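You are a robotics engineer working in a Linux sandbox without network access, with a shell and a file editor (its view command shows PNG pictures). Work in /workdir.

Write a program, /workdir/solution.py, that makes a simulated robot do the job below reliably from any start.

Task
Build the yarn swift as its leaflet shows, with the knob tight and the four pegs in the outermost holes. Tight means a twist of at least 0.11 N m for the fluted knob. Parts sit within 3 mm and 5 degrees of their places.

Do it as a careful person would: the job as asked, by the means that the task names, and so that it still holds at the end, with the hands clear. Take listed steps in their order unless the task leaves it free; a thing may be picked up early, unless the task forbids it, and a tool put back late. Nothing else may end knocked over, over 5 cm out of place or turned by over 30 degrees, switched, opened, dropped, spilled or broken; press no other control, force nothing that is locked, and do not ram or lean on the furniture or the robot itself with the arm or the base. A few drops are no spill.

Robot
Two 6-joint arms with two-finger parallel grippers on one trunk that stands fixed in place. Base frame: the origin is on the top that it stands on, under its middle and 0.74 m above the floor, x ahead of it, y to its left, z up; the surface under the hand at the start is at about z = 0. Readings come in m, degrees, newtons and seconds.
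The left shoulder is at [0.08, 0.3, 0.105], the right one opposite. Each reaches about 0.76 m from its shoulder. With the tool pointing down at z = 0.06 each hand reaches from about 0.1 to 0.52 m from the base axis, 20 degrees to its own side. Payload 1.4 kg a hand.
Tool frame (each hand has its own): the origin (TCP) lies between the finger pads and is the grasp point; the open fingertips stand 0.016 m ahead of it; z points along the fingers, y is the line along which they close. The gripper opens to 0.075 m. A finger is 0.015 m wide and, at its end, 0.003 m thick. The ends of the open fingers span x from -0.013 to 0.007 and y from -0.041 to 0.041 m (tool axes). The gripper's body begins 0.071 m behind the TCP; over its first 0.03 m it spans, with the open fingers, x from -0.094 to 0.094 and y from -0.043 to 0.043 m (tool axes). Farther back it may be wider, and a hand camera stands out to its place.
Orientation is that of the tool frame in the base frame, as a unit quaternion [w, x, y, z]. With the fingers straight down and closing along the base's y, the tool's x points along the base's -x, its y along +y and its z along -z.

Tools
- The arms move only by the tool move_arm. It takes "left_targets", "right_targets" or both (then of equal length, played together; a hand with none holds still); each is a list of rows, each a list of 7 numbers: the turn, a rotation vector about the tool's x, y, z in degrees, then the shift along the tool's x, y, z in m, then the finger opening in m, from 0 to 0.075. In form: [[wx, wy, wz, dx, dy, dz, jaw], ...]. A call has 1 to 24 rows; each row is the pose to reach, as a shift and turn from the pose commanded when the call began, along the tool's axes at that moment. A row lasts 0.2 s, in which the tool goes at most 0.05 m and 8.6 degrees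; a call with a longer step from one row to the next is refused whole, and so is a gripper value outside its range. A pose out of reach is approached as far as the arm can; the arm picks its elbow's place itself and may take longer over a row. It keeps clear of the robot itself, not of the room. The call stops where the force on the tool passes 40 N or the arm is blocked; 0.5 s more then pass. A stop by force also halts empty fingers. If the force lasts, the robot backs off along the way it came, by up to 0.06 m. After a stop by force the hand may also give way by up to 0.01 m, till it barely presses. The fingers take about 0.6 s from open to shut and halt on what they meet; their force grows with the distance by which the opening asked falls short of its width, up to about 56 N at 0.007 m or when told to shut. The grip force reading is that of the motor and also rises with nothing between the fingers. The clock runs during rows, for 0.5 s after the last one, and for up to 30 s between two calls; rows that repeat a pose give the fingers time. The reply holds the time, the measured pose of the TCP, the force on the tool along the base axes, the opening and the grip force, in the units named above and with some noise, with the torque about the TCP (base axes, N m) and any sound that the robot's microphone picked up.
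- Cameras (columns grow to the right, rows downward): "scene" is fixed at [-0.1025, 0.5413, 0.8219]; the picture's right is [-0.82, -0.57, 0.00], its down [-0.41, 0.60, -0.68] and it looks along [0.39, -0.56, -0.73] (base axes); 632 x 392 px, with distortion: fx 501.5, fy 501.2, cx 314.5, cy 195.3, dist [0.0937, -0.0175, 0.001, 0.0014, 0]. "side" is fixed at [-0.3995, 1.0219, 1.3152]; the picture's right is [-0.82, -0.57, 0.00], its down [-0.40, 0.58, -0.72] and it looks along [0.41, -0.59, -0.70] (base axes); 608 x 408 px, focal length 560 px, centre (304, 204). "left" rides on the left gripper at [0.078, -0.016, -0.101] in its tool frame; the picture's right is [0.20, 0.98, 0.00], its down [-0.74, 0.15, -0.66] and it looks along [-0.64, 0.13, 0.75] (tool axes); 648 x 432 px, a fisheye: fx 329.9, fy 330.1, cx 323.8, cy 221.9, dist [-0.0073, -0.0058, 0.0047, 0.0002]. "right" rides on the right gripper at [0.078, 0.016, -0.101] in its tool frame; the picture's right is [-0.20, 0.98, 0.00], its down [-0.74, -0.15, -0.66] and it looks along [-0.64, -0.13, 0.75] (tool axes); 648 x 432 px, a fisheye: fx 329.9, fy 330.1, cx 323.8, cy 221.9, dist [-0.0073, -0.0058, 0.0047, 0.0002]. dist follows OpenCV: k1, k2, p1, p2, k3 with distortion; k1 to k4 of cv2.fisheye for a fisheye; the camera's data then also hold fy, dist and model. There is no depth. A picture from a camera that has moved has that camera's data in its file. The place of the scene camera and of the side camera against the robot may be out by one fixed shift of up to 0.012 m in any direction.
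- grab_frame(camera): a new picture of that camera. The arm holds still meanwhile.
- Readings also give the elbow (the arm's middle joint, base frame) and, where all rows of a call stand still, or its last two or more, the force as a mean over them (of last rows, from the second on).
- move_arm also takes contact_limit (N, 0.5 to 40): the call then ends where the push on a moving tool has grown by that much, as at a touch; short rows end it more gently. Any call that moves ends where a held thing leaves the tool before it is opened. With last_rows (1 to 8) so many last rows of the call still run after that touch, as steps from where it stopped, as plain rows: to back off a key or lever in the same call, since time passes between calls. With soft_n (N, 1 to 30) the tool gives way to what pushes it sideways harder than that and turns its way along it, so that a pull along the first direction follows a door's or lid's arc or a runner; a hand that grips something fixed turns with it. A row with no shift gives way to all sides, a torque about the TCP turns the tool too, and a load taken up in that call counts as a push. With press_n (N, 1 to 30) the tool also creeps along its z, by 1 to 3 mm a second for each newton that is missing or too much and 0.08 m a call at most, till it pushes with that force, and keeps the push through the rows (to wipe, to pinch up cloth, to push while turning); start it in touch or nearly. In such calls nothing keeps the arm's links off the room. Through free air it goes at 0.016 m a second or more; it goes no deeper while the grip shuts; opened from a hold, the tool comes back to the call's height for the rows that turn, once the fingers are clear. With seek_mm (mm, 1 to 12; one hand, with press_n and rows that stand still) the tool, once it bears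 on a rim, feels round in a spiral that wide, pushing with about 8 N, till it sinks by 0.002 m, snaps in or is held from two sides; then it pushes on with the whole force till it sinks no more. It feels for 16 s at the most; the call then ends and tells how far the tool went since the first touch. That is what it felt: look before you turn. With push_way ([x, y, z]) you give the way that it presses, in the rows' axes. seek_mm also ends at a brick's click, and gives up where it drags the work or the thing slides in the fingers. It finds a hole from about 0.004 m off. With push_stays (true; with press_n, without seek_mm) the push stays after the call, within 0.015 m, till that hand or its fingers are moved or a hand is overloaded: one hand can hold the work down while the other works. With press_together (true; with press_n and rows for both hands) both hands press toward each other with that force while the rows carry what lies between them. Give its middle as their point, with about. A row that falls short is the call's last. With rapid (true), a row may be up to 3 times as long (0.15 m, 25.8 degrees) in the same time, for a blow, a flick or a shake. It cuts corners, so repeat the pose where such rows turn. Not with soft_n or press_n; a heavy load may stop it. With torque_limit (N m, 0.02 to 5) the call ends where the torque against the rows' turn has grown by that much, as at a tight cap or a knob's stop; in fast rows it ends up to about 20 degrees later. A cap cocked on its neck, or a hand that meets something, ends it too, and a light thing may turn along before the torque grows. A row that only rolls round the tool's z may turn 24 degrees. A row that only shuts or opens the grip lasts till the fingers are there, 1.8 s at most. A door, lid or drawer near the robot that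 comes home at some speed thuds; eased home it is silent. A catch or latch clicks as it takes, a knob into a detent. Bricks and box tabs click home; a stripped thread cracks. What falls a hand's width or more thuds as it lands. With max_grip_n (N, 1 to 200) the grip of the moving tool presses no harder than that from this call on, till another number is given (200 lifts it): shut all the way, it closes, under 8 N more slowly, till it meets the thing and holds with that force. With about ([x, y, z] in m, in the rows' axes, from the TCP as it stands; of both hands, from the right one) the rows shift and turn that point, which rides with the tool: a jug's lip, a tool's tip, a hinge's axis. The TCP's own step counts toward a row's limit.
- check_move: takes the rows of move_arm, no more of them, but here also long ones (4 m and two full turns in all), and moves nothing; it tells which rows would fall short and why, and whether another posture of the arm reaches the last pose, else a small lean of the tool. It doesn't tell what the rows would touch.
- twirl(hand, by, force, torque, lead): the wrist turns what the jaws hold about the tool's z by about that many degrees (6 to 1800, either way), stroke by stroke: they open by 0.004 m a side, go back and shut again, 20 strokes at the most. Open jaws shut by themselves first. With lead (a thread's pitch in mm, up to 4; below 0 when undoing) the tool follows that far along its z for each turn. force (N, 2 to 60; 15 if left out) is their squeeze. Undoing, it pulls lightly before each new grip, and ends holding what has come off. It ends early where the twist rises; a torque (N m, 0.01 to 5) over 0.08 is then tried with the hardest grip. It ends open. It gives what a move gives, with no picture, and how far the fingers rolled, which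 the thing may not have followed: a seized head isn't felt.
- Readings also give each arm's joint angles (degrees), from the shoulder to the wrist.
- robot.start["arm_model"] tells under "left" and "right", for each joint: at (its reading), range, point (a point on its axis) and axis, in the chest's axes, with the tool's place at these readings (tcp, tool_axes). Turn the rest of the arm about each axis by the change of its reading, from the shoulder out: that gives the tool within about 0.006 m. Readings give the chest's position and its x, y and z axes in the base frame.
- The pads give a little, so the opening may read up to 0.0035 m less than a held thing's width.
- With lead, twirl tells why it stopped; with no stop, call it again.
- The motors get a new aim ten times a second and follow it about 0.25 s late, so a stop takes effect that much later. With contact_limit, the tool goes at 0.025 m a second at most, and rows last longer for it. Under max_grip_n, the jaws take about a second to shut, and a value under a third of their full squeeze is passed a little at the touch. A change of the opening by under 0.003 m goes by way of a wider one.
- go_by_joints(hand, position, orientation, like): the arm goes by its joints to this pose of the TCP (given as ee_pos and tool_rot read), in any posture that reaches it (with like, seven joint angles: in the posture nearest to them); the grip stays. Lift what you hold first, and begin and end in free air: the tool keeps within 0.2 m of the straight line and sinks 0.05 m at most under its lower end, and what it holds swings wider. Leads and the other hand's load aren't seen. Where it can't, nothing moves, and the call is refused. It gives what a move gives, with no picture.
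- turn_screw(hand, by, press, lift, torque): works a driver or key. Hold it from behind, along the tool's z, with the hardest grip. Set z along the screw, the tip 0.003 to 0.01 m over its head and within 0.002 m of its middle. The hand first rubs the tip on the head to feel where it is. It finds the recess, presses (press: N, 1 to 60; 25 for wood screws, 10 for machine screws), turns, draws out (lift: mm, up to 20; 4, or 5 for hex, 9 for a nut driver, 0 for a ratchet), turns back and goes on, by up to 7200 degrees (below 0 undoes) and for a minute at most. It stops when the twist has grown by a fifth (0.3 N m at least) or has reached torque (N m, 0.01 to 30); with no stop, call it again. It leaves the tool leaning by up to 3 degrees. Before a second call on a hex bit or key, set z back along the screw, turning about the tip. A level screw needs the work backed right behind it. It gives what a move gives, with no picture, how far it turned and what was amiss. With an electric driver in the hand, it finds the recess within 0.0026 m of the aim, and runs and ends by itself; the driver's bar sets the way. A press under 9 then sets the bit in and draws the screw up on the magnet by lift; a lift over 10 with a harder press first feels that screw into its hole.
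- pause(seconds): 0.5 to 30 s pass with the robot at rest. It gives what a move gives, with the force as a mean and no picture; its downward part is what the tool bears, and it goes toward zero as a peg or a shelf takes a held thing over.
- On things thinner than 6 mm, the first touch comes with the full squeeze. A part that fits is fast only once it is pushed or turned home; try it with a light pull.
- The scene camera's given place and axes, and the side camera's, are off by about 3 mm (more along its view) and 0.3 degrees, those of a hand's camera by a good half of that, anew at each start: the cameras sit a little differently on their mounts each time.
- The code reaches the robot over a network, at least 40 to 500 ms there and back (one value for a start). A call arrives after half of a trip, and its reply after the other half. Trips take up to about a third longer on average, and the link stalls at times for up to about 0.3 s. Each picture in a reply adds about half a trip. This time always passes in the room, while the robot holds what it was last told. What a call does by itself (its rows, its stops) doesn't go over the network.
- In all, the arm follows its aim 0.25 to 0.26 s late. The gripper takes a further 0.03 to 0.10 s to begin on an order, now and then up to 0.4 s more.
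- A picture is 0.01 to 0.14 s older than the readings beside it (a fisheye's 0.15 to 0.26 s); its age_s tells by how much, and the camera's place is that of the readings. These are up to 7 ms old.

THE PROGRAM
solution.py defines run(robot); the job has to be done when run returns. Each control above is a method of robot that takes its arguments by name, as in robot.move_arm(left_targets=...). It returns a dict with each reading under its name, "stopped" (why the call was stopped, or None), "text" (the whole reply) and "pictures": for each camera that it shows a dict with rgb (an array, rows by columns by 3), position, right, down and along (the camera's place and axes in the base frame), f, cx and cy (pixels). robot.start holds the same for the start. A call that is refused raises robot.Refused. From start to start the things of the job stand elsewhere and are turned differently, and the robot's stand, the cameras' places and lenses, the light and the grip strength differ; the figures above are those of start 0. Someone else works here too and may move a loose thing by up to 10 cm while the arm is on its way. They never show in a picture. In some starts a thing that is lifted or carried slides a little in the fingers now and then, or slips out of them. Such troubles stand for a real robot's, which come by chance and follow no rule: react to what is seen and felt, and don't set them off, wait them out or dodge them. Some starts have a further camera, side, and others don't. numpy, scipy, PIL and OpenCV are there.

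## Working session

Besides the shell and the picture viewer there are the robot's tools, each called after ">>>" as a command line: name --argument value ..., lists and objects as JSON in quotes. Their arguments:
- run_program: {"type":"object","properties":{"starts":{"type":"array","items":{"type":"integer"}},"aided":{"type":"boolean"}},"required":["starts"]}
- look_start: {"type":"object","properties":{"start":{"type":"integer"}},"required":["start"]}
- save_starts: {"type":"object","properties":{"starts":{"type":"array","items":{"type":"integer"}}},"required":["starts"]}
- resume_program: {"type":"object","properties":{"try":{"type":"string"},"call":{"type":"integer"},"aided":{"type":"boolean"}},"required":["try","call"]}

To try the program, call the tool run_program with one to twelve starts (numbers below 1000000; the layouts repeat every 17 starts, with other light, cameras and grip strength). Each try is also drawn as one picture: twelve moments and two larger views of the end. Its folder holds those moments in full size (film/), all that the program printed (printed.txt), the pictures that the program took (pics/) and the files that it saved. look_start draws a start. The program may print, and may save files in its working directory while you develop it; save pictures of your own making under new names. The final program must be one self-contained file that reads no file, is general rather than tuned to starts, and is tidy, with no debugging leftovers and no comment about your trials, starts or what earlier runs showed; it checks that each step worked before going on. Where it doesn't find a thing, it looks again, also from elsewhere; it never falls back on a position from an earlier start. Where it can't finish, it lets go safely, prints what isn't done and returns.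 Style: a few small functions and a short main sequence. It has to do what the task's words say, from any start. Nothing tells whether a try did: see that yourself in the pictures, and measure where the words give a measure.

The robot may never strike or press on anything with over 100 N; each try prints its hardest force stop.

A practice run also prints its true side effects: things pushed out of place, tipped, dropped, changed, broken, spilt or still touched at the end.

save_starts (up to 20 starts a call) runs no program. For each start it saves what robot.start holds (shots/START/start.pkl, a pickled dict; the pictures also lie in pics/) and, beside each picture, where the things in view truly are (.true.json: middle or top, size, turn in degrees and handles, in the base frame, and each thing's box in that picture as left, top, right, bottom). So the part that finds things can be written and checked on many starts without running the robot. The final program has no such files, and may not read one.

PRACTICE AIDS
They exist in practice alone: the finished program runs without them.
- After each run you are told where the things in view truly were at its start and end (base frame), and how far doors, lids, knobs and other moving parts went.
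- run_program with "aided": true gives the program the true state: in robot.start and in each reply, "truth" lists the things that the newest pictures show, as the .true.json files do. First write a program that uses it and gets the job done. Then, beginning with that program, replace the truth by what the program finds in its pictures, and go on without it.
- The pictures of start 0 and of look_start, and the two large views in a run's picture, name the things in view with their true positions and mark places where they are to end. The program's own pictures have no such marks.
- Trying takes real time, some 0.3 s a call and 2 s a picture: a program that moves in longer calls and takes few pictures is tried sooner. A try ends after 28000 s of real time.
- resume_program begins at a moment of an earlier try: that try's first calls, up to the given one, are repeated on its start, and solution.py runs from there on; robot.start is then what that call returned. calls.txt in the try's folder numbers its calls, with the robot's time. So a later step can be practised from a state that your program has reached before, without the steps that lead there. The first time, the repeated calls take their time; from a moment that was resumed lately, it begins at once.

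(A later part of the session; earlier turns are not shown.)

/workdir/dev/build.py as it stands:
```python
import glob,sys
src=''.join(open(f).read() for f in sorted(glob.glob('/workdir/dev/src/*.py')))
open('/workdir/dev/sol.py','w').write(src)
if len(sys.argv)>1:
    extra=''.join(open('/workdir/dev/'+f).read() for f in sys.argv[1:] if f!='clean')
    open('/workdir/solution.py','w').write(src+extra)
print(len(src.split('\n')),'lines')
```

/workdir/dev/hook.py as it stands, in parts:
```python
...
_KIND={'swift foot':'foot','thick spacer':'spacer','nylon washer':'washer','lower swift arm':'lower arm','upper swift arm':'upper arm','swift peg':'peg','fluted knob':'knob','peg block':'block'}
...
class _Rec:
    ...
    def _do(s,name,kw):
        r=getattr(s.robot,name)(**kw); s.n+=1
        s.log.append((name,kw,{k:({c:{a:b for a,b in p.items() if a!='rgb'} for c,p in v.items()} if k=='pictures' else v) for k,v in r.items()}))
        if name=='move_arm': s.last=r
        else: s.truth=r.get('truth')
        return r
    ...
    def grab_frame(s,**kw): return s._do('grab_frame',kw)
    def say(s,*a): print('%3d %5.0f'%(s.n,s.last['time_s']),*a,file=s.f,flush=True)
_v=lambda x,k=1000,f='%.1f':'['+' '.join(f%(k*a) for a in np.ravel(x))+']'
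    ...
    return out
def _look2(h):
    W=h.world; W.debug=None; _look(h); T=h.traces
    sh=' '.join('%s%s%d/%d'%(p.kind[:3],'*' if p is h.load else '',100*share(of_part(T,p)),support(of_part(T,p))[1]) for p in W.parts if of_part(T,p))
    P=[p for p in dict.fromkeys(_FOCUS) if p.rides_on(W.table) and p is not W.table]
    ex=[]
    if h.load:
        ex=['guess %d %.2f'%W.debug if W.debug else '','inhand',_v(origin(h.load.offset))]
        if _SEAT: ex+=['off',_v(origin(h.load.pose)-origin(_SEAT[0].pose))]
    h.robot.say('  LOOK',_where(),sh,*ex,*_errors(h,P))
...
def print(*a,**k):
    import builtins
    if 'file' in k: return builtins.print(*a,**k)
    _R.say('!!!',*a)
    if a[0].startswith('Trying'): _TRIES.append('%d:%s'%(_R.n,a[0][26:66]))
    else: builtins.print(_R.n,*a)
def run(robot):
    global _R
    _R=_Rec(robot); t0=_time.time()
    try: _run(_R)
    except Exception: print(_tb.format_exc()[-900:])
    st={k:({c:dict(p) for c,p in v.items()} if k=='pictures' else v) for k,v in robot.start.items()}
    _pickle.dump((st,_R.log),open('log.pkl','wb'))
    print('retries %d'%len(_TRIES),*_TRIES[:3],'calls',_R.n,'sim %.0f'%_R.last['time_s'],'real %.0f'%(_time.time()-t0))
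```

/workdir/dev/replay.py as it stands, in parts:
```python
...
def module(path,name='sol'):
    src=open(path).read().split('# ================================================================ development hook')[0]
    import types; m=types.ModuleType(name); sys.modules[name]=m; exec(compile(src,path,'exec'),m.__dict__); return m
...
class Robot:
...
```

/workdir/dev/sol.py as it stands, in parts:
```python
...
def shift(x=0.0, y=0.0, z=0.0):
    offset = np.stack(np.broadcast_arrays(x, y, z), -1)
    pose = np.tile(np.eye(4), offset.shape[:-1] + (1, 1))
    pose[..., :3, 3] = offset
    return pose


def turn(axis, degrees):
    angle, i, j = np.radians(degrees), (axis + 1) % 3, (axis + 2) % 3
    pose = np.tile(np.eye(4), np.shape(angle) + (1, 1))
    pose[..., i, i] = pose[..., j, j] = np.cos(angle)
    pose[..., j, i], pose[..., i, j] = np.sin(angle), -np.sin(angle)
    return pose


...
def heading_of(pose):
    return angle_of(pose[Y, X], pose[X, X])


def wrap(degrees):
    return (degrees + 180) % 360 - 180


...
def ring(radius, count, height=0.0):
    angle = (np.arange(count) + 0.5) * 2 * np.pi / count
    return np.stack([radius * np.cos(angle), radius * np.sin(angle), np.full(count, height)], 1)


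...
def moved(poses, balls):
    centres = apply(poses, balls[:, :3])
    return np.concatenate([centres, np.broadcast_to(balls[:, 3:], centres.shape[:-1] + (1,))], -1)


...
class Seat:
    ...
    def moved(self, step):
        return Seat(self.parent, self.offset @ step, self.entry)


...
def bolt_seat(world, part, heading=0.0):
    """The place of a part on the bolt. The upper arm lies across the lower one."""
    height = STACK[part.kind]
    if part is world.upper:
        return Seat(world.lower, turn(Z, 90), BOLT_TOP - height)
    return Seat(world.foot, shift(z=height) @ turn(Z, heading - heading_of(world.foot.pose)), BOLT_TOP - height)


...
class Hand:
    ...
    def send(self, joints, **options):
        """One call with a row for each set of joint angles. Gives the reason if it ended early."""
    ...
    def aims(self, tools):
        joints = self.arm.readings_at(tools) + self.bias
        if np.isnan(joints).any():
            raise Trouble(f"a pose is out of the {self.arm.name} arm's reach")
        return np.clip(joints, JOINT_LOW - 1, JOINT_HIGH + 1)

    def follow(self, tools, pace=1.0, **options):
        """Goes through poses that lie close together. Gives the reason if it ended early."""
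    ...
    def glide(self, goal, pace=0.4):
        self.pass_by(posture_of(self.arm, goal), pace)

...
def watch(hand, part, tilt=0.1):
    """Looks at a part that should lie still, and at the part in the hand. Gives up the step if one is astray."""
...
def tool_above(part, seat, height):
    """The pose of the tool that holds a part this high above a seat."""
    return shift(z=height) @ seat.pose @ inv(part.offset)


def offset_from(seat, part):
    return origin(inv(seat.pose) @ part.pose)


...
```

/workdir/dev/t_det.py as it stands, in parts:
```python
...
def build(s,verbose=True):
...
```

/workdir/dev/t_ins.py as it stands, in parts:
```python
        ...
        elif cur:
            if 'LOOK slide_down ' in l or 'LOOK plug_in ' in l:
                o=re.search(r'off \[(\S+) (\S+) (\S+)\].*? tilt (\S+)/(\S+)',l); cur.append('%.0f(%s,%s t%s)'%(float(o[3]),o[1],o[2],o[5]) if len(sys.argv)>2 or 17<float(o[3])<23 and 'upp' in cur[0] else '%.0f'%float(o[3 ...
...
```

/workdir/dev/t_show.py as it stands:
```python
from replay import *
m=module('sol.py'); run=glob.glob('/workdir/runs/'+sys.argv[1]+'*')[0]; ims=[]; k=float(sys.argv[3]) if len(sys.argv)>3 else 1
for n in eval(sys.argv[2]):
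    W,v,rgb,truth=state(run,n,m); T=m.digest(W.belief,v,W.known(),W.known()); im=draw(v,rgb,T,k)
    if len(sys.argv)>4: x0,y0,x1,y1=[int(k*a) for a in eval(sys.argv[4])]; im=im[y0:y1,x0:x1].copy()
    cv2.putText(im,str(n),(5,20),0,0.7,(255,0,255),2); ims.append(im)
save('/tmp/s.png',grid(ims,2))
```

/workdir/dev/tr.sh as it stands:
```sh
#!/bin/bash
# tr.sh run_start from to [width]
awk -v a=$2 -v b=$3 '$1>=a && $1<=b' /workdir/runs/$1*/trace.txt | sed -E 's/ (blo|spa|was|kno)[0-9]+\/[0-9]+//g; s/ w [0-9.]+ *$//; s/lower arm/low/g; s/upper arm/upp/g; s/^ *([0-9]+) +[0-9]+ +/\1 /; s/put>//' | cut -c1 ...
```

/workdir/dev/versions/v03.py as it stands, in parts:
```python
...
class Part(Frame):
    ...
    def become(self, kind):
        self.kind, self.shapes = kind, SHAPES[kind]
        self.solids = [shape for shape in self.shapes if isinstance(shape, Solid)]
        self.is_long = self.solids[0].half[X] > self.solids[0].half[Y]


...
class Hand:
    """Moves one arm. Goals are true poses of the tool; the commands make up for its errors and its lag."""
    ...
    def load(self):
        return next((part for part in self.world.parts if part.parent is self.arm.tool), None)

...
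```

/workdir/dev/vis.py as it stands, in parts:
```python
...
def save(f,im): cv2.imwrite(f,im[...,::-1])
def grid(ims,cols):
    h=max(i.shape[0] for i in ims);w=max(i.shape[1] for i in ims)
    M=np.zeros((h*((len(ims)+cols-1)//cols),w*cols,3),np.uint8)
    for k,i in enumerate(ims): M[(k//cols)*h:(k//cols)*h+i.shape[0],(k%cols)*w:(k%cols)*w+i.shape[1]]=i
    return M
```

```bash
cd /workdir/dev; ./tr.sh 023_start54 272 322 400 | grep -v settle | sed -E 's/ peg[0-9]+\/[0-9]+//g; s/slide_down/sd/; s/guess//; s/LOOK sd.*inhand/L/' | cut -c1-170; python t_show.py 023_start54 "[279,288,309,322]" 2.2 "(170,60,480,330)"
```

```text
272 L [-30.0 -0.1 22.5] off [-0.8 -0.3 34.8] upp err [-2.7 1.1 0.5] tilt 0.0/1 yaw -0.4 low err [-3.0 1.2 -0.3] tilt 1.0/0 yaw -0.1
273 r sd 4 tcp [319.2 -29.9 84.4] lag [0.0 -0.9 -0.0 -0.7 0.0 0.1] miss [-0.1 -0.4 -0.1]
274 L [-30.0 -0.1 22.4] off [0.4 -1.0 20.5] upp err [-2.7 0.8 0.2] tilt 0.7/1 yaw 0.5 low err [-3.1 1.7 -0.3] tilt 0.9/0 yaw -0.2
275 r sd 4 tcp [319.5 -29.0 74.2] lag [0.0 -0.4 0.3 -1.0 0.1 -0.0] miss [0.4 -0.2 4.0]
276 L [-29.9 -0.1 22.4] off [0.4 -0.3 10.9] upp err [-2.7 1.1 0.5] tilt 0.9/2 yaw 0.5 low err [-3.0 1.4 -0.4] tilt 1.0/0 yaw -0.1
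277 r sd 4 tcp [318.8 -28.8 73.8] lag [-0.0 0.9 0.6 -1.6 -0.0 -0.2] miss [-0.6 0.1 13.3]
278 L [-29.8 -0.1 22.4] off [0.3 -0.4 11.2] upp err [-3.3 1.6 -0.2] tilt 1.9/3 yaw 0.5 low err [-3.5 2.1 -0.4] tilt 0.9/0 yaw -0.1
279 r sd 22 tcp [318.3 -27.9 74.1] lag [0.1 0.9 0.5 -2.1 0.1 0.2] miss [-0.7 -2.8 13.5]
280 r sd 5 tcp [319.1 -28.8 74.2] lag [0.1 0.6 1.1 -2.2 -0.1 0.1] miss [0.2 -0.7 13.6]
281 L [-29.7 -0.2 22.4] off [0.0 -0.0 11.0] upp err [-3.7 0.1 -0.4] tilt 1.6/3 yaw -0.1 low err [-2.6 1.2 -0.4] tilt 0.9/0 yaw 1.0
282 r sd 21 tcp [318.0 -28.6 74.0] lag [0.2 1.1 0.3 -1.8 -0.1 0.4] miss [-0.9 -2.6 13.3]
283 r sd 5 tcp [318.2 -28.8 74.1] lag [-0.0 0.7 0.9 -1.9 -0.1 -0.1] miss [-0.5 0.2 13.5]
284 L [-29.6 -0.2 22.5] off [0.1 -0.3 11.1] upp err [-4.2 1.4 -0.3] tilt 1.8/3 yaw 0.8 low err [-4.1 1.8 -0.4] tilt 0.8/0 yaw 1.3
285 r sd 22 tcp [317.9 -28.7 74.1] lag [0.3 1.2 0.1 -1.8 -0.1 0.4] miss [-0.7 -3.3 13.3]
286 r sd 5 tcp [318.1 -29.0 74.0] lag [-0.0 1.0 0.5 -1.6 0.1 0.1] miss [-0.4 -0.6 13.3]
287 L [-29.5 -0.2 22.6] off [0.2 -0.4 11.1] upp err [-4.3 1.6 -0.3] tilt 2.0/3 yaw 0.2 low err [-3.4 2.2 -0.4] tilt 0.9/0 yaw 1.2
288 r sd 22 tcp [318.1 -28.6 74.2] lag [0.2 1.2 0.2 -1.8 0.2 0.1] miss [-0.6 -3.3 13.4]
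289 r sd 5 tcp [318.8 -29.0 74.1] lag [-0.0 0.7 0.9 -2.0 0.2 -0.1] miss [0.2 -0.8 13.3]
290 L [-29.5 -0.2 22.6] off [0.0 -0.5 10.9] upp err [-3.9 0.7 -0.5] tilt 1.8/3 yaw 0.8 low err [-2.8 2.2 -0.4] tilt 1.1/0 yaw 1.3
291 r sd 22 tcp [318.4 -28.4 74.1] lag [0.2 0.8 0.7 -2.4 -0.1 0.3] miss [-0.9 -3.1 13.4]
291 !!! Trying again, because the upp does not go down.
292 r recover>rise 8 tcp [318.3 -29.8 130.1] lag [0.1 -0.7 -0.7 -0.2 -0.0 0.3] miss [-0.2 -1.4 -2.0]
292 === PUT upp right [339.5 -1.6 47.6] posture [46.30 0.38 0.06 7.22 11.32 0.18]
293 r travel 3 tcp [318.3 -30.0 123.7] lag [0.1 0.2 -1.1 -0.0 -0.1 0.1] miss [-1.2 -1.7 1.6]
294 LOOK align foo100/40 low98/113 upp*100/59  0 1.15 inhand [-29.7 -0.1 22.3] off [-1.6 -0.4 59.8] upp err [-2.5 1.1 0.4] tilt 0.7/2 yaw -0.2 low err [-2.8 1.5 -0.3] til
298 LOOK align foo97/40 low98/115 upp*100/59  0 1.15 inhand [-29.8 -0.1 22.2] off [-0.5 0.1 48.7] upp err [-2.2 0.6 0.3] tilt 0.3/1 yaw -0.3 low err [-2.6 1.5 -0.3] tilt 
300 r sd 4 tcp [318.7 -29.0 99.2] lag [-0.1 -0.3 -0.5 -0.6 0.1 -0.1] miss [-1.2 -0.1 0.9]
301 L [-29.8 -0.1 22.2] off [-1.0 -0.5 35.6] upp err [-2.7 1.2 0.2] tilt 0.2/1 yaw -0.3 low err [-2.7 1.6 -0.4] tilt 1.1/0 yaw -0.0
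302 r sd 4 tcp [318.9 -29.3 84.6] lag [-0.1 -0.7 -0.2 -0.9 0.1 -0.0] miss [-0.9 -0.3 -0.2]
303 L [-29.8 -0.1 22.2] off [-0.8 -0.8 20.7] upp err [-2.8 1.1 0.3] tilt 0.4/1 yaw -0.2 low err [-3.1 1.9 -0.3] tilt 1.1/0 yaw -0.1
304 r sd 4 tcp [319.0 -28.6 74.4] lag [-0.1 -0.3 0.3 -1.4 0.1 0.1] miss [-0.4 -0.1 4.3]
305 L [-29.7 -0.1 22.2] off [-0.3 -0.4 11.0] upp err [-3.4 0.7 0.6] tilt 0.7/2 yaw -0.3 low err [-3.1 2.0 -0.4] tilt 1.0/0 yaw -0.1
306 r sd 4 tcp [319.0 -28.4 74.0] lag [-0.1 0.5 1.3 -2.7 0.1 0.1] miss [-0.4 -0.3 13.6]
307 L [-29.6 -0.1 22.2] off [-0.4 -0.3 11.0] upp err [-3.6 0.7 -0.4] tilt 1.2/2 yaw -0.1 low err [-3.2 2.0 -0.4] tilt 1.0/0 yaw 0.1
308 r sd 22 tcp [318.2 -28.2 74.2] lag [0.1 1.3 0.2 -2.2 -0.0 0.6] miss [-1.4 -3.1 13.8]
309 r sd 6 tcp [318.6 -28.6 74.3] lag [-0.1 0.8 0.9 -2.4 0.1 0.1] miss [-0.8 -0.5 13.9]
310 L [-29.6 -0.2 22.3] off [-0.1 -0.8 11.1] upp err [-3.5 0.9 -0.3] tilt 1.3/2 yaw -0.2 low err [-3.4 2.7 -0.3] tilt 0.9/0 yaw -0.3
311 r sd 22 tcp [318.7 -28.1 74.1] lag [0.2 1.3 0.2 -2.2 0.1 0.6] miss [-0.9 -3.5 13.5]
312 r sd 6 tcp [319.6 -28.6 74.1] lag [0.0 0.5 1.2 -2.7 0.2 0.2] miss [0.1 -1.0 13.6]
313 L [-29.5 -0.2 22.4] off [-0.2 -0.7 10.9] upp err [-3.4 0.8 -0.5] tilt 1.1/2 yaw -0.4 low err [-3.2 1.5 -0.4] tilt 0.8/0 yaw -0.3
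314 r sd 21 tcp [318.9 -28.5 74.4] lag [0.2 1.3 0.1 -2.1 0.1 0.5] miss [-0.9 -3.6 13.7]
315 r sd 6 tcp [319.3 -29.0 74.4] lag [-0.0 0.9 0.8 -2.3 0.2 0.2] miss [-0.4 -1.2 13.7]
316 L [-29.5 -0.2 22.4] off [-0.1 -0.8 10.9] upp err [-3.4 0.6 -0.4] tilt 1.3/2 yaw -0.5 low err [-3.2 1.4 -0.3] tilt 0.9/0 yaw -0.3
317 r sd 22 tcp [318.9 -28.4 74.2] lag [0.2 1.2 0.2 -2.2 0.2 0.3] miss [-0.9 -3.5 13.4]
318 r sd 6 tcp [320.0 -29.4 65.4] lag [0.1 -0.4 0.5 -1.7 0.2 0.0] miss [0.3 -1.3 4.8]
319 L [-29.5 -0.2 22.4] off [-0.1 -1.4 1.0] upp err [-2.7 1.0 -0.3] tilt 0.4/2 yaw -0.6 low err [-2.6 1.3 -0.3] tilt 0.8/0 yaw -0.5
320 r  3 tcp [320.0 -29.7 65.2] lag [0.1 -0.2 -0.8 -0.1 -0.1 0.3] miss [-0.0 -0.4 0.2]
321 r set_jaw 3 tcp [319.8 -29.6 65.4] lag [0.0 -0.2 -0.8 -0.2 -0.1 0.3] miss [-0.2 -0.3 0.4]
322 r rise 7 tcp [319.6 -30.7 122.2] lag [0.0 0.0 -0.3 0.1 0.1 -0.0] miss [-0.3 -0.8 -1.2]Traceback (most recent call last):
  File "/workdir/dev/t_show.py", line 4, in <module>
    W,v,rgb,truth=state(run,n,m); T=m.digest(W.belief,v,W.known(),W.known()); im=draw(v,rgb,T,k)
                  ~~~~~^^^^^^^^^
  File "/workdir/dev/replay.py", line 39, in state
    W,name,f,pic,jaw,tone,truth=pickle.loads(pickle.load(open(run+'/snaps.pkl','rb'))[n])
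                                             ~~~~~~~~~~~~~~~~~~~~~~~~~~~~~~~~~~~~~~~~^^^
KeyError: 279
```

View /tmp/s.png

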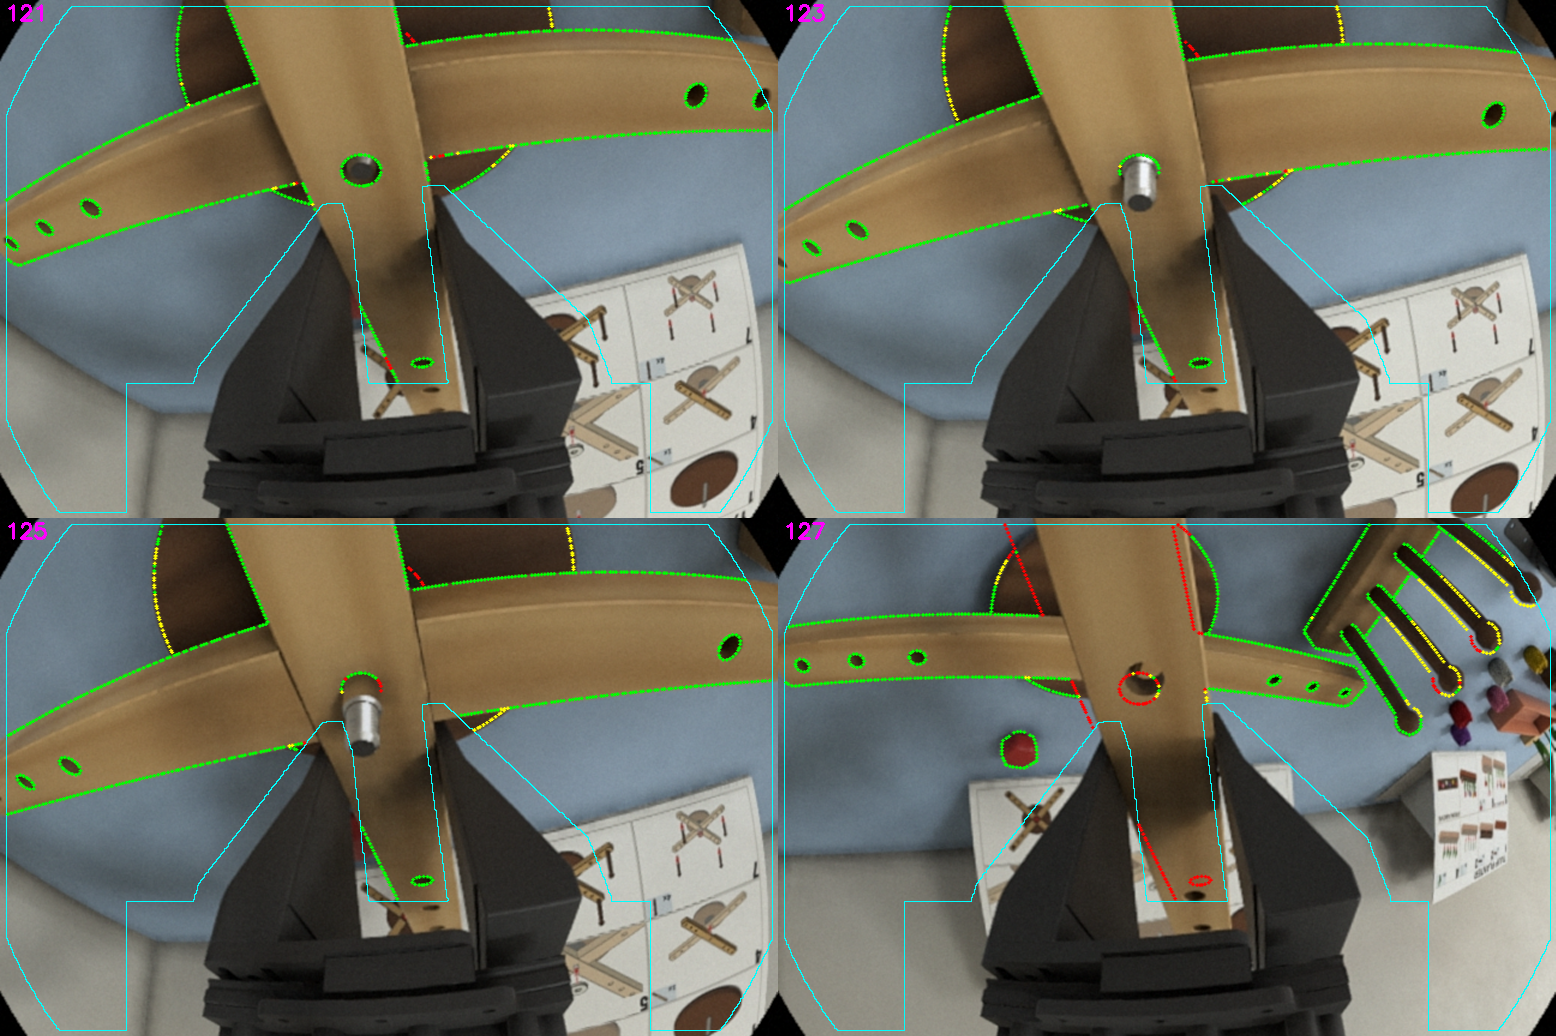

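```bash
cd /workdir/dev; export OMP_NUM_THREADS=1 OPENBLAS_NUM_THREADS=1; rm /tmp/s.png; python t_show.py 023_start54 "[272,278,310,319]" 2.4 "(170,40,480,270)"
```

```text
(no output)
```

View /tmp/s.png

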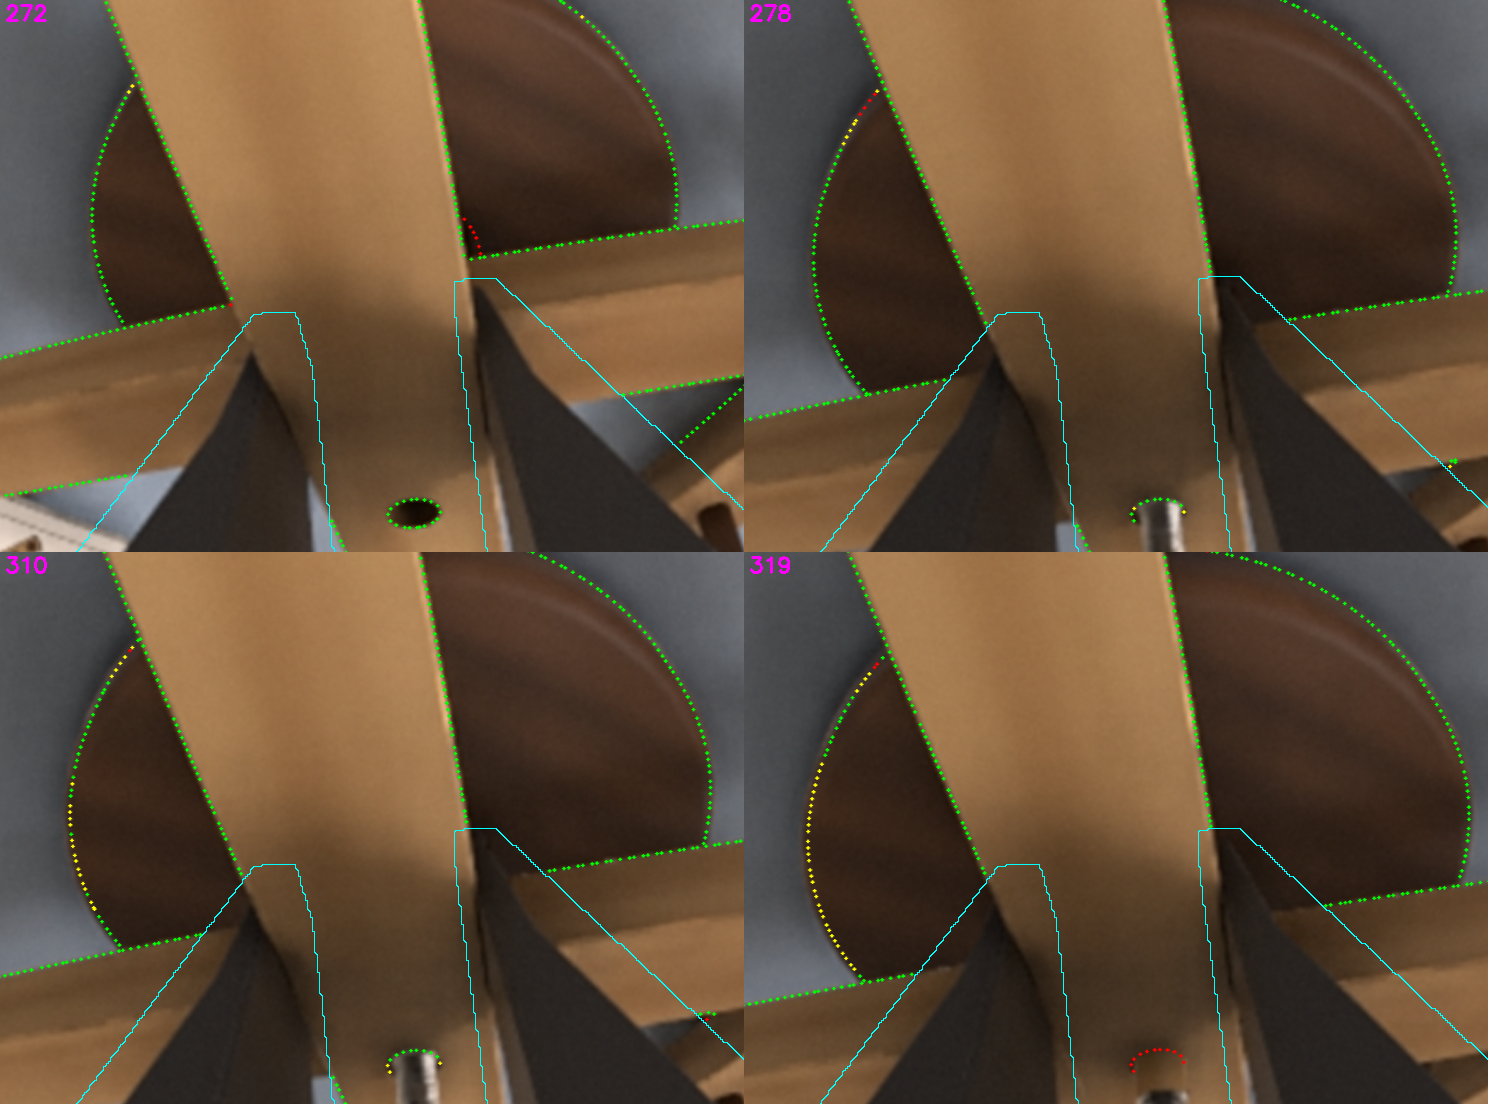

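```bash
cd /workdir/dev; export OMP_NUM_THREADS=1 OPENBLAS_NUM_THREADS=1; cat > mkstate.py <<'E'
"""mkstate.py run version n1 n2 ...: the program's state after these calls -> runs/.../state_n.py (embeds it)"""
from replay import *
import base64,zlib
run=glob.glob('/workdir/runs/'+sys.argv[1]+'*')[0]; m=module(sys.argv[2]); N=[int(a) for a in sys.argv[3:]]; R=Robot(run,max(N)+1); H=[]
init=m.Hand.__init__
def init2(h,*a): init(h,*a); H.append(h)
m.Hand.__init__=init2; m.print=lambda *a:None; do=R._do
def do2(name):
    if R.n in N:
        keep=[(h.robot,h.view,h.traces) for h in H]
        for h in H:
            h.robot,h.traces=None,[]
            if h.view: h.view=copy.copy(h.view); h.view.tones=h.view.clear=h.view.glare=None
        blob=pickle.dumps((H[0].world,H)); open(run+'/state_%d.pkl'%R.n,'wb').write(blob)
        open(run+'/state_%d.py'%R.n,'w').write('\n_STATE=%r\n'%base64.b64encode(zlib.compress(blob)))
        for h,k in zip(H,keep): h.robot,h.view,h.traces=k
    return do(name)
R._do=do2
try: m.run(R)
except Done: pass
E
cat > resume.py <<'E'

def _restore(robot):
    import pickle,base64,zlib,io
    class U(pickle.Unpickler):
        def find_class(s,mod,name): return globals()[name] if mod=='sol' else super().find_class(mod,name)
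    W,H=U(io.BytesIO(zlib.decompress(base64.b64decode(_STATE)))).load()
    for h in H: h.robot=robot
    for p in W.parts: p.become(p.kind)
    return W,H
def _run(robot): _experiment(*_restore(robot))
E
python - <<'E'
s=open('/workdir/dev/hook.py').read()
s=s.replace("s.last['time_s']),*a","s.last.get('time_s',0)),*a").replace("_R.last['time_s']","_R.last.get('time_s',0)").replace("        if name=='move_arm': s.last=r\n        else: s.truth=r.get('truth')","        if name=='move_arm': s.last=r\n        else: s.truth=r.get('truth')")
open('/workdir/dev/hook.py','w').write(s)
s=open('/workdir/dev/build.py').read()
s=s.replace("open('/workdir/dev/'+f)","open(f if f[0]=='/' else '/workdir/dev/'+f)")
open('/workdir/dev/build.py','w').write(s)
E
(python mkstate.py 023_start54 versions/v03.py 146 274 & python mkstate.py 023_start52 versions/v03.py 108 141; wait); ls -la /workdir/runs/023_start5[24]/state*; sed -n '144,148p' /workdir/runs/023_start54/calls.txt | cut -c1-150; python - <<'E'
import pickle
st,log=pickle.load(open('/workdir/runs/023_start54/log.pkl','rb'))
for n in (145,146,147): print(n,log[n-1][0],[t for t in log[n-1][2].get('truth',[]) if 'upper' in t['name']])
E
./tr.sh 023_start52 104 113 120
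```

```text
-rw-r--r-- 1 agent agent 2339666 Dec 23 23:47 /workdir/runs/023_start52/state_108.pkl
-rw-r--r-- 1 agent agent 1051272 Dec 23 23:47 /workdir/runs/023_start52/state_108.py
-rw-r--r-- 1 agent agent 2339514 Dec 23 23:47 /workdir/runs/023_start52/state_141.pkl
-rw-r--r-- 1 agent agent 1036616 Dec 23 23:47 /workdir/runs/023_start52/state_141.py
-rw-r--r-- 1 agent agent 2339514 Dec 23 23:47 /workdir/runs/023_start54/state_146.pkl
-rw-r--r-- 1 agent agent 1173548 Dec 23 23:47 /workdir/runs/023_start54/state_146.py
-rw-r--r-- 1 agent agent 2339514 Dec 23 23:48 /workdir/runs/023_start54/state_274.pkl
-rw-r--r-- 1 agent agent 1180928 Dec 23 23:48 /workdir/runs/023_start54/state_274.py
144 306.9 s move_arm
145 308.6 s move_arm
146 309.0 s grab_frame
147 311.8 s move_arm
148 312.2 s grab_frame
145 move_arm [{'name': 'upper swift arm', 'centre': [0.344, -0.003, 0.088], 'size': [0.44, 0.034, 0.02], 'yaw': 45.0, 'tilt': 0, 'foot_top_z': [0.078, 0.099]}]
146 grab_frame [{'name': 'upper swift arm', 'centre': [0.344, -0.003, 0.088], 'size': [0.44, 0.034, 0.02], 'yaw': 45.0, 'tilt': 0, 'foot_top_z': [0.078, 0.099]}]
147 move_arm [{'name': 'upper swift arm', 'centre': [0.345, -0.003, 0.078], 'size': [0.44, 0.034, 0.02], 'yaw': 45.0, 'tilt': 1, 'foot_top_z': [0.065, 0.091]}]
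104 r align>settle 3 tcp [389.8 -401.7 109.8] lag [-0.1 -0.3 -0.5 0.4 0.4 0.0] miss [-0.5 -0.4 -4.0]
105 r align>settle 4 tcp [390.3 -401.5 110.9] lag [-0.2 -0.4 -0.1 0.1 0.4 -0.0] miss [0.0 -0.3 -2.8]
106 r align>settle 4 tcp [390.4 -401.5 112.6] lag [-0.2 -0.6 0.1 -0.1 0.5 0.0] miss [0.1 -0.3 -1.2]
107 LOOK align foo100/40 low*77/85 upp95/61 guess 0 0.96 inhand [35.3 0.2 11.0] off [-0.4 -0.8 46.9] low err [-2.4 -0.6 
108 r align>settle 3 tcp [390.0 -401.9 112.5] lag [-0.1 -0.4 -0.0 -0.0 0.6 -0.2] miss [-0.4 -0.8 -1.0]
109 r align>settle 4 tcp [390.3 -402.0 112.6] lag [-0.1 -0.4 -0.0 0.1 0.5 0.1] miss [-0.1 -0.9 -0.9]
110 r align>settle 4 tcp [390.8 -401.8 113.3] lag [-0.1 -0.6 0.2 -0.1 0.6 0.1] miss [0.4 -0.7 -0.3]
111 r slide_down 4 tcp [390.3 -401.1 99.2] lag [-0.1 -0.5 0.1 -0.2 0.5 0.1] miss [-0.2 0.0 -0.1]
112 LOOK slide_down foo100/40 low*86/85 upp94/58 guess 0 1.04 inhand [35.3 0.2 10.9] off [-0.7 -0.6 33.8] low err [-1.9 
113 r slide_down 4 tcp [389.1 -401.1 95.0] lag [0.1 1.1 0.4 -0.7 0.2 0.2] miss [-1.3 -0.1 9.8]
```

```bash
cd /workdir/dev; cat > exp_catch.py <<'E'

def _experiment(W,H):
    import builtins
    hand=next(h for h in H if h.load); part=hand.load; rng=np.random.default_rng(1); R=hand.robot
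    def truth():
        t=[t for t in R.last.get('truth',[]) if _KIND.get(t['name'])==part.kind][0]; return t['centre'][2]-0.058,(t['foot_top_z'][1]-t['foot_top_z'][0]-0.02)/0.44*57.3
    def seat0():
        s=bolt_seat(W,part,heading_of(part.pose))
        if part is W.upper and abs(wrap(heading_of(s.pose)-heading_of(part.pose)))>90: s=s.moved(turn(Z,180))
        return s
    ph=np.linspace(0,2*np.pi,25)
    def wobble(a,r=0,yaw=3,n=1):
        p=np.linspace(0,2*np.pi*n,24*n+1); e=np.minimum(1,np.minimum(p,p[::-1])/0.8)
        return shift(r*e*np.cos(2.3*p),r*e*np.sin(1.7*p),0.015)@turn(Z,yaw*e*np.sin(2.5*p))@turn(X,a*e*np.cos(p))@turn(Y,a*e*np.sin(p))@shift(z=-0.015)
    def star(seat,h,k): hand.follow(tool_above(part,seat.moved(shift(*ring(0.007,5)[[0,2,4,1,3,0]].T)@turn(Z,[3,-3,3,-3,3,0])),h-0.007),0.25); hand.glide(tool_above(part,seat,h-0.012),0.25)
    def peck(seat,h,k):
        s=seat.moved(shift(*rng.uniform(-0.002,0.002,2))@turn(Z,rng.uniform(-1,1))@turn(Y,rng.uniform(-1,1)))
        hand.send(hand.aims(tool_above(part,s,h+np.array([0.005,0.005,0,-0.005,-0.01,-0.01]))))
    def wob4(seat,h,k): hand.follow(tool_above(part,seat.moved(wobble(4)[::1-2*(k%2)]),h-0.012),0.3)
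    def wobr(seat,h,k): hand.follow(tool_above(part,seat.moved(wobble(3,0.005)[::1-2*(k%2)]),h-0.009),0.3)
    methods=[(star,4),(peck,10),(wob4,4),(wobr,4)]; turn_of={0.006:0,-0.003:0}; res={}
    for trial in range(44):
        try: watch(hand,seat0().parent)
        except Trouble as t: R.say('trouble',t)
        base=seat0(); a=rng.uniform(0,6.28); seat=base.moved(shift(0.0015*np.cos(a),0.0015*np.sin(a))@turn(Y,rng.uniform(-1.5,1.5))@turn(Z,rng.uniform(-1,1)))
        hand.glide(tool_above(part,seat,0.036),0.25)
        for aim,limit in ((0.006,0.016),(-0.003,0.006)):
            hand.glide(tool_above(part,seat,aim),0.25); h=offset_from(seat,part)[Z]
            if truth()[0]<limit: continue
            m,reps=methods[turn_of[aim]%len(methods)]; turn_of[aim]+=1; t0=R.last['time_s']; p0=truth()[1]
            for k in range(reps):
                m(seat,h,k)
                if truth()[0]<limit: break
            ok=truth()[0]<limit; res.setdefault((aim,m.__name__),[]).append(k+1 if ok else 'X')
            R.say('RES',trial,aim,m.__name__,k+1,ok,'t %.1f pitch %.1f %.1f'%(R.last['time_s']-t0,p0,truth()[1]))
            if not ok: break
        hand.glide(tool_above(part,base,0.036),0.4)
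    for k in sorted(res): builtins.print(k,res[k])
E
python build.py hook.py /workdir/runs/023_start54/state_146.py resume.py exp_catch.py; sed -i 's/^def _look2(h):/def _look2(h):/' hook.py
```

```text
1755 lines
```

>>> resume_program --try "023_start54" --call 146 --aided true

```text
start 54: the program ran to its end; ended at 1037 s after 318 calls; force stops 0; side effects: swift upper is still touched; picture: runs/024_start54/film.png
truly, at the start (base frame, m): swift foot middle [0.346, 0.014, 0.045], turned 105.0 degrees; thick spacer middle [0.164, -0.011, 0.011], turned 8.0 degrees; nylon washer middle [0.156, 0.152, 0.004], turned -91.0 degrees; lower swift arm middle [0.5, 0.386, 0.01], turned -167.0 degrees; upper swift arm middle [0.356, -0.223, 0.01], turned -2.0 degrees; swift peg middle [0.235, 0.161, 0.072], turned -76.0 degrees; swift peg middle [0.279, 0.172, 0.072], turned -76.0 degrees; swift peg middle [0.323, 0.183, 0.072], turned -76.0 degrees; swift peg middle [0.366, 0.193, 0.072], turned -76.0 degrees; fluted knob middle [0.497, 0.27, 0.013], turned -127.0 degrees; peg block middle [0.301, 0.177, 0.012], turned -76.0 degrees; tulip bloom middle [0.4, 0.55, 0.02], turned -90.0 degrees; tulip bloom middle [0.3, 0.55, 0.02], turned -90.0 degrees; leaflet middle [0.644, 0.08, 0.133], turned -90.0 degrees; tulip bloom middle [0.35, 0.625, 0.02], turned -90.0 degrees; tulip bloom middle [0.45, 0.625, 0.02], turned -90.0 degrees
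truly, at the end (base frame, m): swift foot middle [0.343, -0.003, 0.045], turned 106.0 degrees; thick spacer middle [0.344, -0.002, 0.037], turned 5.0 degrees; nylon washer middle [0.156, 0.152, 0.004], turned -91.0 degrees; lower swift arm middle [0.343, -0.003, 0.058], turned 153.0 degrees; upper swift arm middle [0.342, -0.005, 0.09], turned 62.0 degrees; swift peg middle [0.235, 0.161, 0.072], turned -76.0 degrees; swift peg middle [0.279, 0.172, 0.072], turned -76.0 degrees; swift peg middle [0.323, 0.183, 0.072], turned -76.0 degrees; swift peg middle [0.366, 0.193, 0.072], turned -76.0 degrees; fluted knob middle [0.497, 0.27, 0.013], turned -127.0 degrees; peg block middle [0.301, 0.177, 0.012], turned -76.0 degrees; tulip bloom middle [0.3, 0.55, 0.02], turned -90.0 degrees; tulip bloom middle [0.25, 0.625, 0.02], turned -90.0 degrees; leaflet middle [0.644, 0.08, 0.133], turned -90.0 degrees; tulip bloom middle [0.35, 0.625, 0.02], turned -90.0 degrees; tulip bloom middle [0.4, 0.55, 0.02], turned -90.0 degrees
(-0.003, 'peck') [3, 1, 3, 'X', 1]
(-0.003, 'star') [1, 1, 1, 'X', 2]
(-0.003, 'wob4') [1, 1, 1, 3, 1]
(-0.003, 'wobr') [1, 1, 1, 1]
(0.006, 'peck') ['X', 2, 'X', 1]
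(0.006, 'star') ['X', 1, 1, 1, 1]
(0.006, 'wob4') [2, 4, 1, 1]
(0.006, 'wobr') [1, 2, 1, 'X']
318 retries 0 calls 318 sim 1036 real 1093
```

```bash
cd /workdir/dev; cat > t_ev.py <<'E'
"""lists jumps of the true positions between calls (aided runs)"""
import pickle,glob,sys,numpy as np
for run in sorted(glob.glob('/workdir/runs/'+sys.argv[1]+'*')):
    st,log=pickle.load(open(run+'/log.pkl','rb')); last={}; tr={}
    for l in open(run+'/trace.txt'):
        if '===' in l: step=' '.join(l.split()[3:6])
        try: tr[int(l.split()[0])]=step
        except Exception: pass
    for n,(k,kw,r) in enumerate(log,1):
        for t in r.get('truth') or []:
            nm=t['name']
            if nm in('swift peg','tulip bloom','leaflet','tulip stem','crochet toadstool','soil pad'): continue
            c=np.array(t['centre'])
            if nm in last and np.linalg.norm(c-last[nm][1])>0.008 and abs(c[2]-last[nm][1][2])<0.003 and c[2]<0.047 and nm!='thick spacer': print(run[-2:],nm,'calls',last[nm][0],n,last[nm][1][:2],'->',c[:2],'yaw',last[nm][2],t['yaw'],tr.get(n))
            last[nm]=(n,c,t['yaw'])
E
python t_ev.py 023; ./tr.sh 023_start56 89 100 330 | grep -v "align"
```

```text
52 swift foot calls 137 138 [ 0.375 -0.371] -> [ 0.384 -0.345] yaw -81.0 -54.0 PUT upper arm
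54 peg block calls 226 227 [0.296 0.177] -> [0.288 0.178] yaw -77.0 -79.0 PUT upper arm
54 swift foot calls 333 334 [ 0.343 -0.004] -> [ 0.377 -0.026] yaw 106.0 103.0 PUT washer right
56 peg block calls 329 330 [0.178 0.119] -> [0.168 0.122] yaw -36.0 -28.0 PUT upper arm
56 peg block calls 403 404 [0.166 0.122] -> [0.156 0.12 ] yaw -27.0 -24.0 PUT upper arm
60 fluted knob calls 175 176 [0.222 0.267] -> [0.13  0.279] yaw -161.0 -163.0 PICK knob left
89 LOOK check_seat foo100/40 upp96/58 foot err [1.7 -1.6 0.0] tilt 0.0/0
89 === PICK low left [140.7 236.2 -0.2] posture [-9.90 0.13 0.02 54.68 -0.05 -0.10]
90 l pick>travel 19 tcp [184.1 278.6 69.0] lag [0.2 -0.0 0.3 -0.1 -0.1 -0.3] miss [0.5 0.1 1.0]
91 LOOK pick low96/103 peg93/40 low err [1.2 -1.1 -0.2] tilt 0.1/0 yaw -0.2
92 l pick>settle 4 tcp [183.1 277.9 43.9] lag [0.3 0.4 0.0 -0.1 -0.1 -0.0] miss [0.2 -0.2 0.8]
93 LOOK pick low94/98 peg85/40 low err [1.4 -0.9 -0.2] tilt 0.1/0 yaw -0.4
94 l pick>settle 4 tcp [183.8 278.6 18.5] lag [-0.1 0.1 0.1 -0.0 -0.1 0.1] miss [0.7 0.4 0.5]
95 l pick>set_jaw 3 tcp [182.9 278.5 17.8] lag [-0.1 -0.0 -0.0 0.0 -0.0 -0.1] miss [-0.2 0.3 -0.2]
96 l pick>settle 6 tcp [182.8 279.6 44.5] lag [0.0 -1.4 -4.6 5.8 -0.5 0.2] miss [-0.3 1.2 -23.4]
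97 l pick>settle 4 tcp [182.8 279.6 44.5] lag [0.0 -1.4 -4.5 5.8 -0.5 0.2] miss [-0.4 1.2 -23.2]
98 l pick>settle 4 tcp [185.2 279.4 40.9] lag [0.3 -3.3 -6.3 8.4 -0.9 0.4] miss [1.9 1.0 -26.9] w 33.7 stopped in row 2 (left hand): the force on the tool passed its limit at 40 N (the readings are from after the stop); the commanded pose is now the measured one
98 !!! Trying again, because the left arm was stopped (stopped in row 2 (left hand): the force on the tool passed its limit at 40 N (the readings are from after the stop); the commanded pose is now the measured one).
99 l recover>rise 6 tcp [185.4 280.3 41.5] lag [-0.1 -2.0 -9.1 10.9 -0.5 0.5] miss [0.0 0.7 -36.5] w 33.7 stopped in row 4 (left hand): the force on the tool passed its limit at 40 N (the readings are from after the stop); the commanded pose is now the measured one
99 === PUT low left [245.7 -42.6 48.0] posture [-53.42 0.36 0.07 113.43 0.02 0.00]
100 l travel 21 tcp [213.7 35.9 186.9] lag [-0.1 -0.4 0.6 -0.9 0.1 -0.5] miss [-3.2 3.1 12.3]
```

```bash
cd /workdir/dev; python - <<'E'
import pickle,glob,numpy as np
from PIL import Image
from vis import save,grid
st,log=pickle.load(open('/workdir/runs/023_start56/log.pkl','rb'))
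for n in (90,94,95,96,97,98,99,100):
    r=log[n-1][2]; print(n,r['left_wrist_force'],r['left_wrist_torque'],r['left_joint angles'],[(t['centre'],t['tilt'],t['foot_top_z']) for t in r['truth'] if 'lower' in t['name']],[l for l in r['text'].split('\n') if 'lean' in l])
import cv2
a=st['pictures']['scene']['rgb']; ims=[cv2.resize(a,None,fx=1.25,fy=1.25)]
if 'side' in st['pictures']: ims.append(cv2.resize(st['pictures']['side']['rgb'],ims[0].shape[1::-1]))
save('/tmp/s.png',grid(ims,2))
E
ls /workdir/runs/023_start56/film
```

```text
90 [0.1, 0.7, 0.6] [0.01, 0.05, 0.0] [-3.8, -22.5, 0.0, 135.5, 70.7, 89.6, 40.5] [([0.139, 0.237, 0.01], 0, [0.0, 0.02])] []
94 [0.6, -0.9, 1.6] [-0.04, 0.0, 0.04] [-3.7, -18.7, 0.0, 145.0, 57.6, 89.6, 41.0] [([0.139, 0.237, 0.01], 0, [0.0, 0.02])] []
95 [-0.3, 1.3, 1.3] [0.01, 0.06, 0.01] [-3.6, -18.7, 0.0, 145.2, 57.6, 89.6, 41.0] [([0.139, 0.237, 0.01], 0, [0.0, 0.02])] []
96 [-3.9, -2.1, -26.7] [-0.3, -0.11, -0.02] [-3.7, -20.9, 0.0, 140.1, 65.0, 90.0, 41.0] [([0.142, 0.239, 0.029], 5, [0.0, 0.059])] []
97 [-4.1, -2.7, -26.9] [-0.29, -0.14, 0.02] [-3.7, -20.9, 0.0, 140.1, 65.0, 90.0, 41.1] [([0.142, 0.239, 0.029], 5, [0.0, 0.059])] []
98 [2.1, 0.6, -3.3] [0.02, -0.08, -0.01] [-3.5, -20.2, 0.0, 140.6, 63.7, 90.1, 41.1] [([0.142, 0.239, 0.027], 4, [0.0, 0.054])] []
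99 [0.8, -2.9, -4.1] [0.2, -0.28, 0.12] [-3.8, -21.4, 0.0, 141.0, 63.4, 90.2, 41.4] [([0.143, 0.239, 0.028], 4, [0.003, 0.053])] []
100 [-2.1, 3.3, -6.1] [-0.02, -0.12, 0.04] [51.0, 7.1, 0.0, 82.3, 83.8, 87.9, 41.9] [([0.157, 0.044, 0.165], 15, [0.108, 0.223])] []
00_0s.png
01_25s.png
02_74s.png
03_115s.png
04_145s.png
05_198s.png
06_276s.png
07_370s.png
08_473s.png
09_602s.png
10_864s.png
11_962s.png
```

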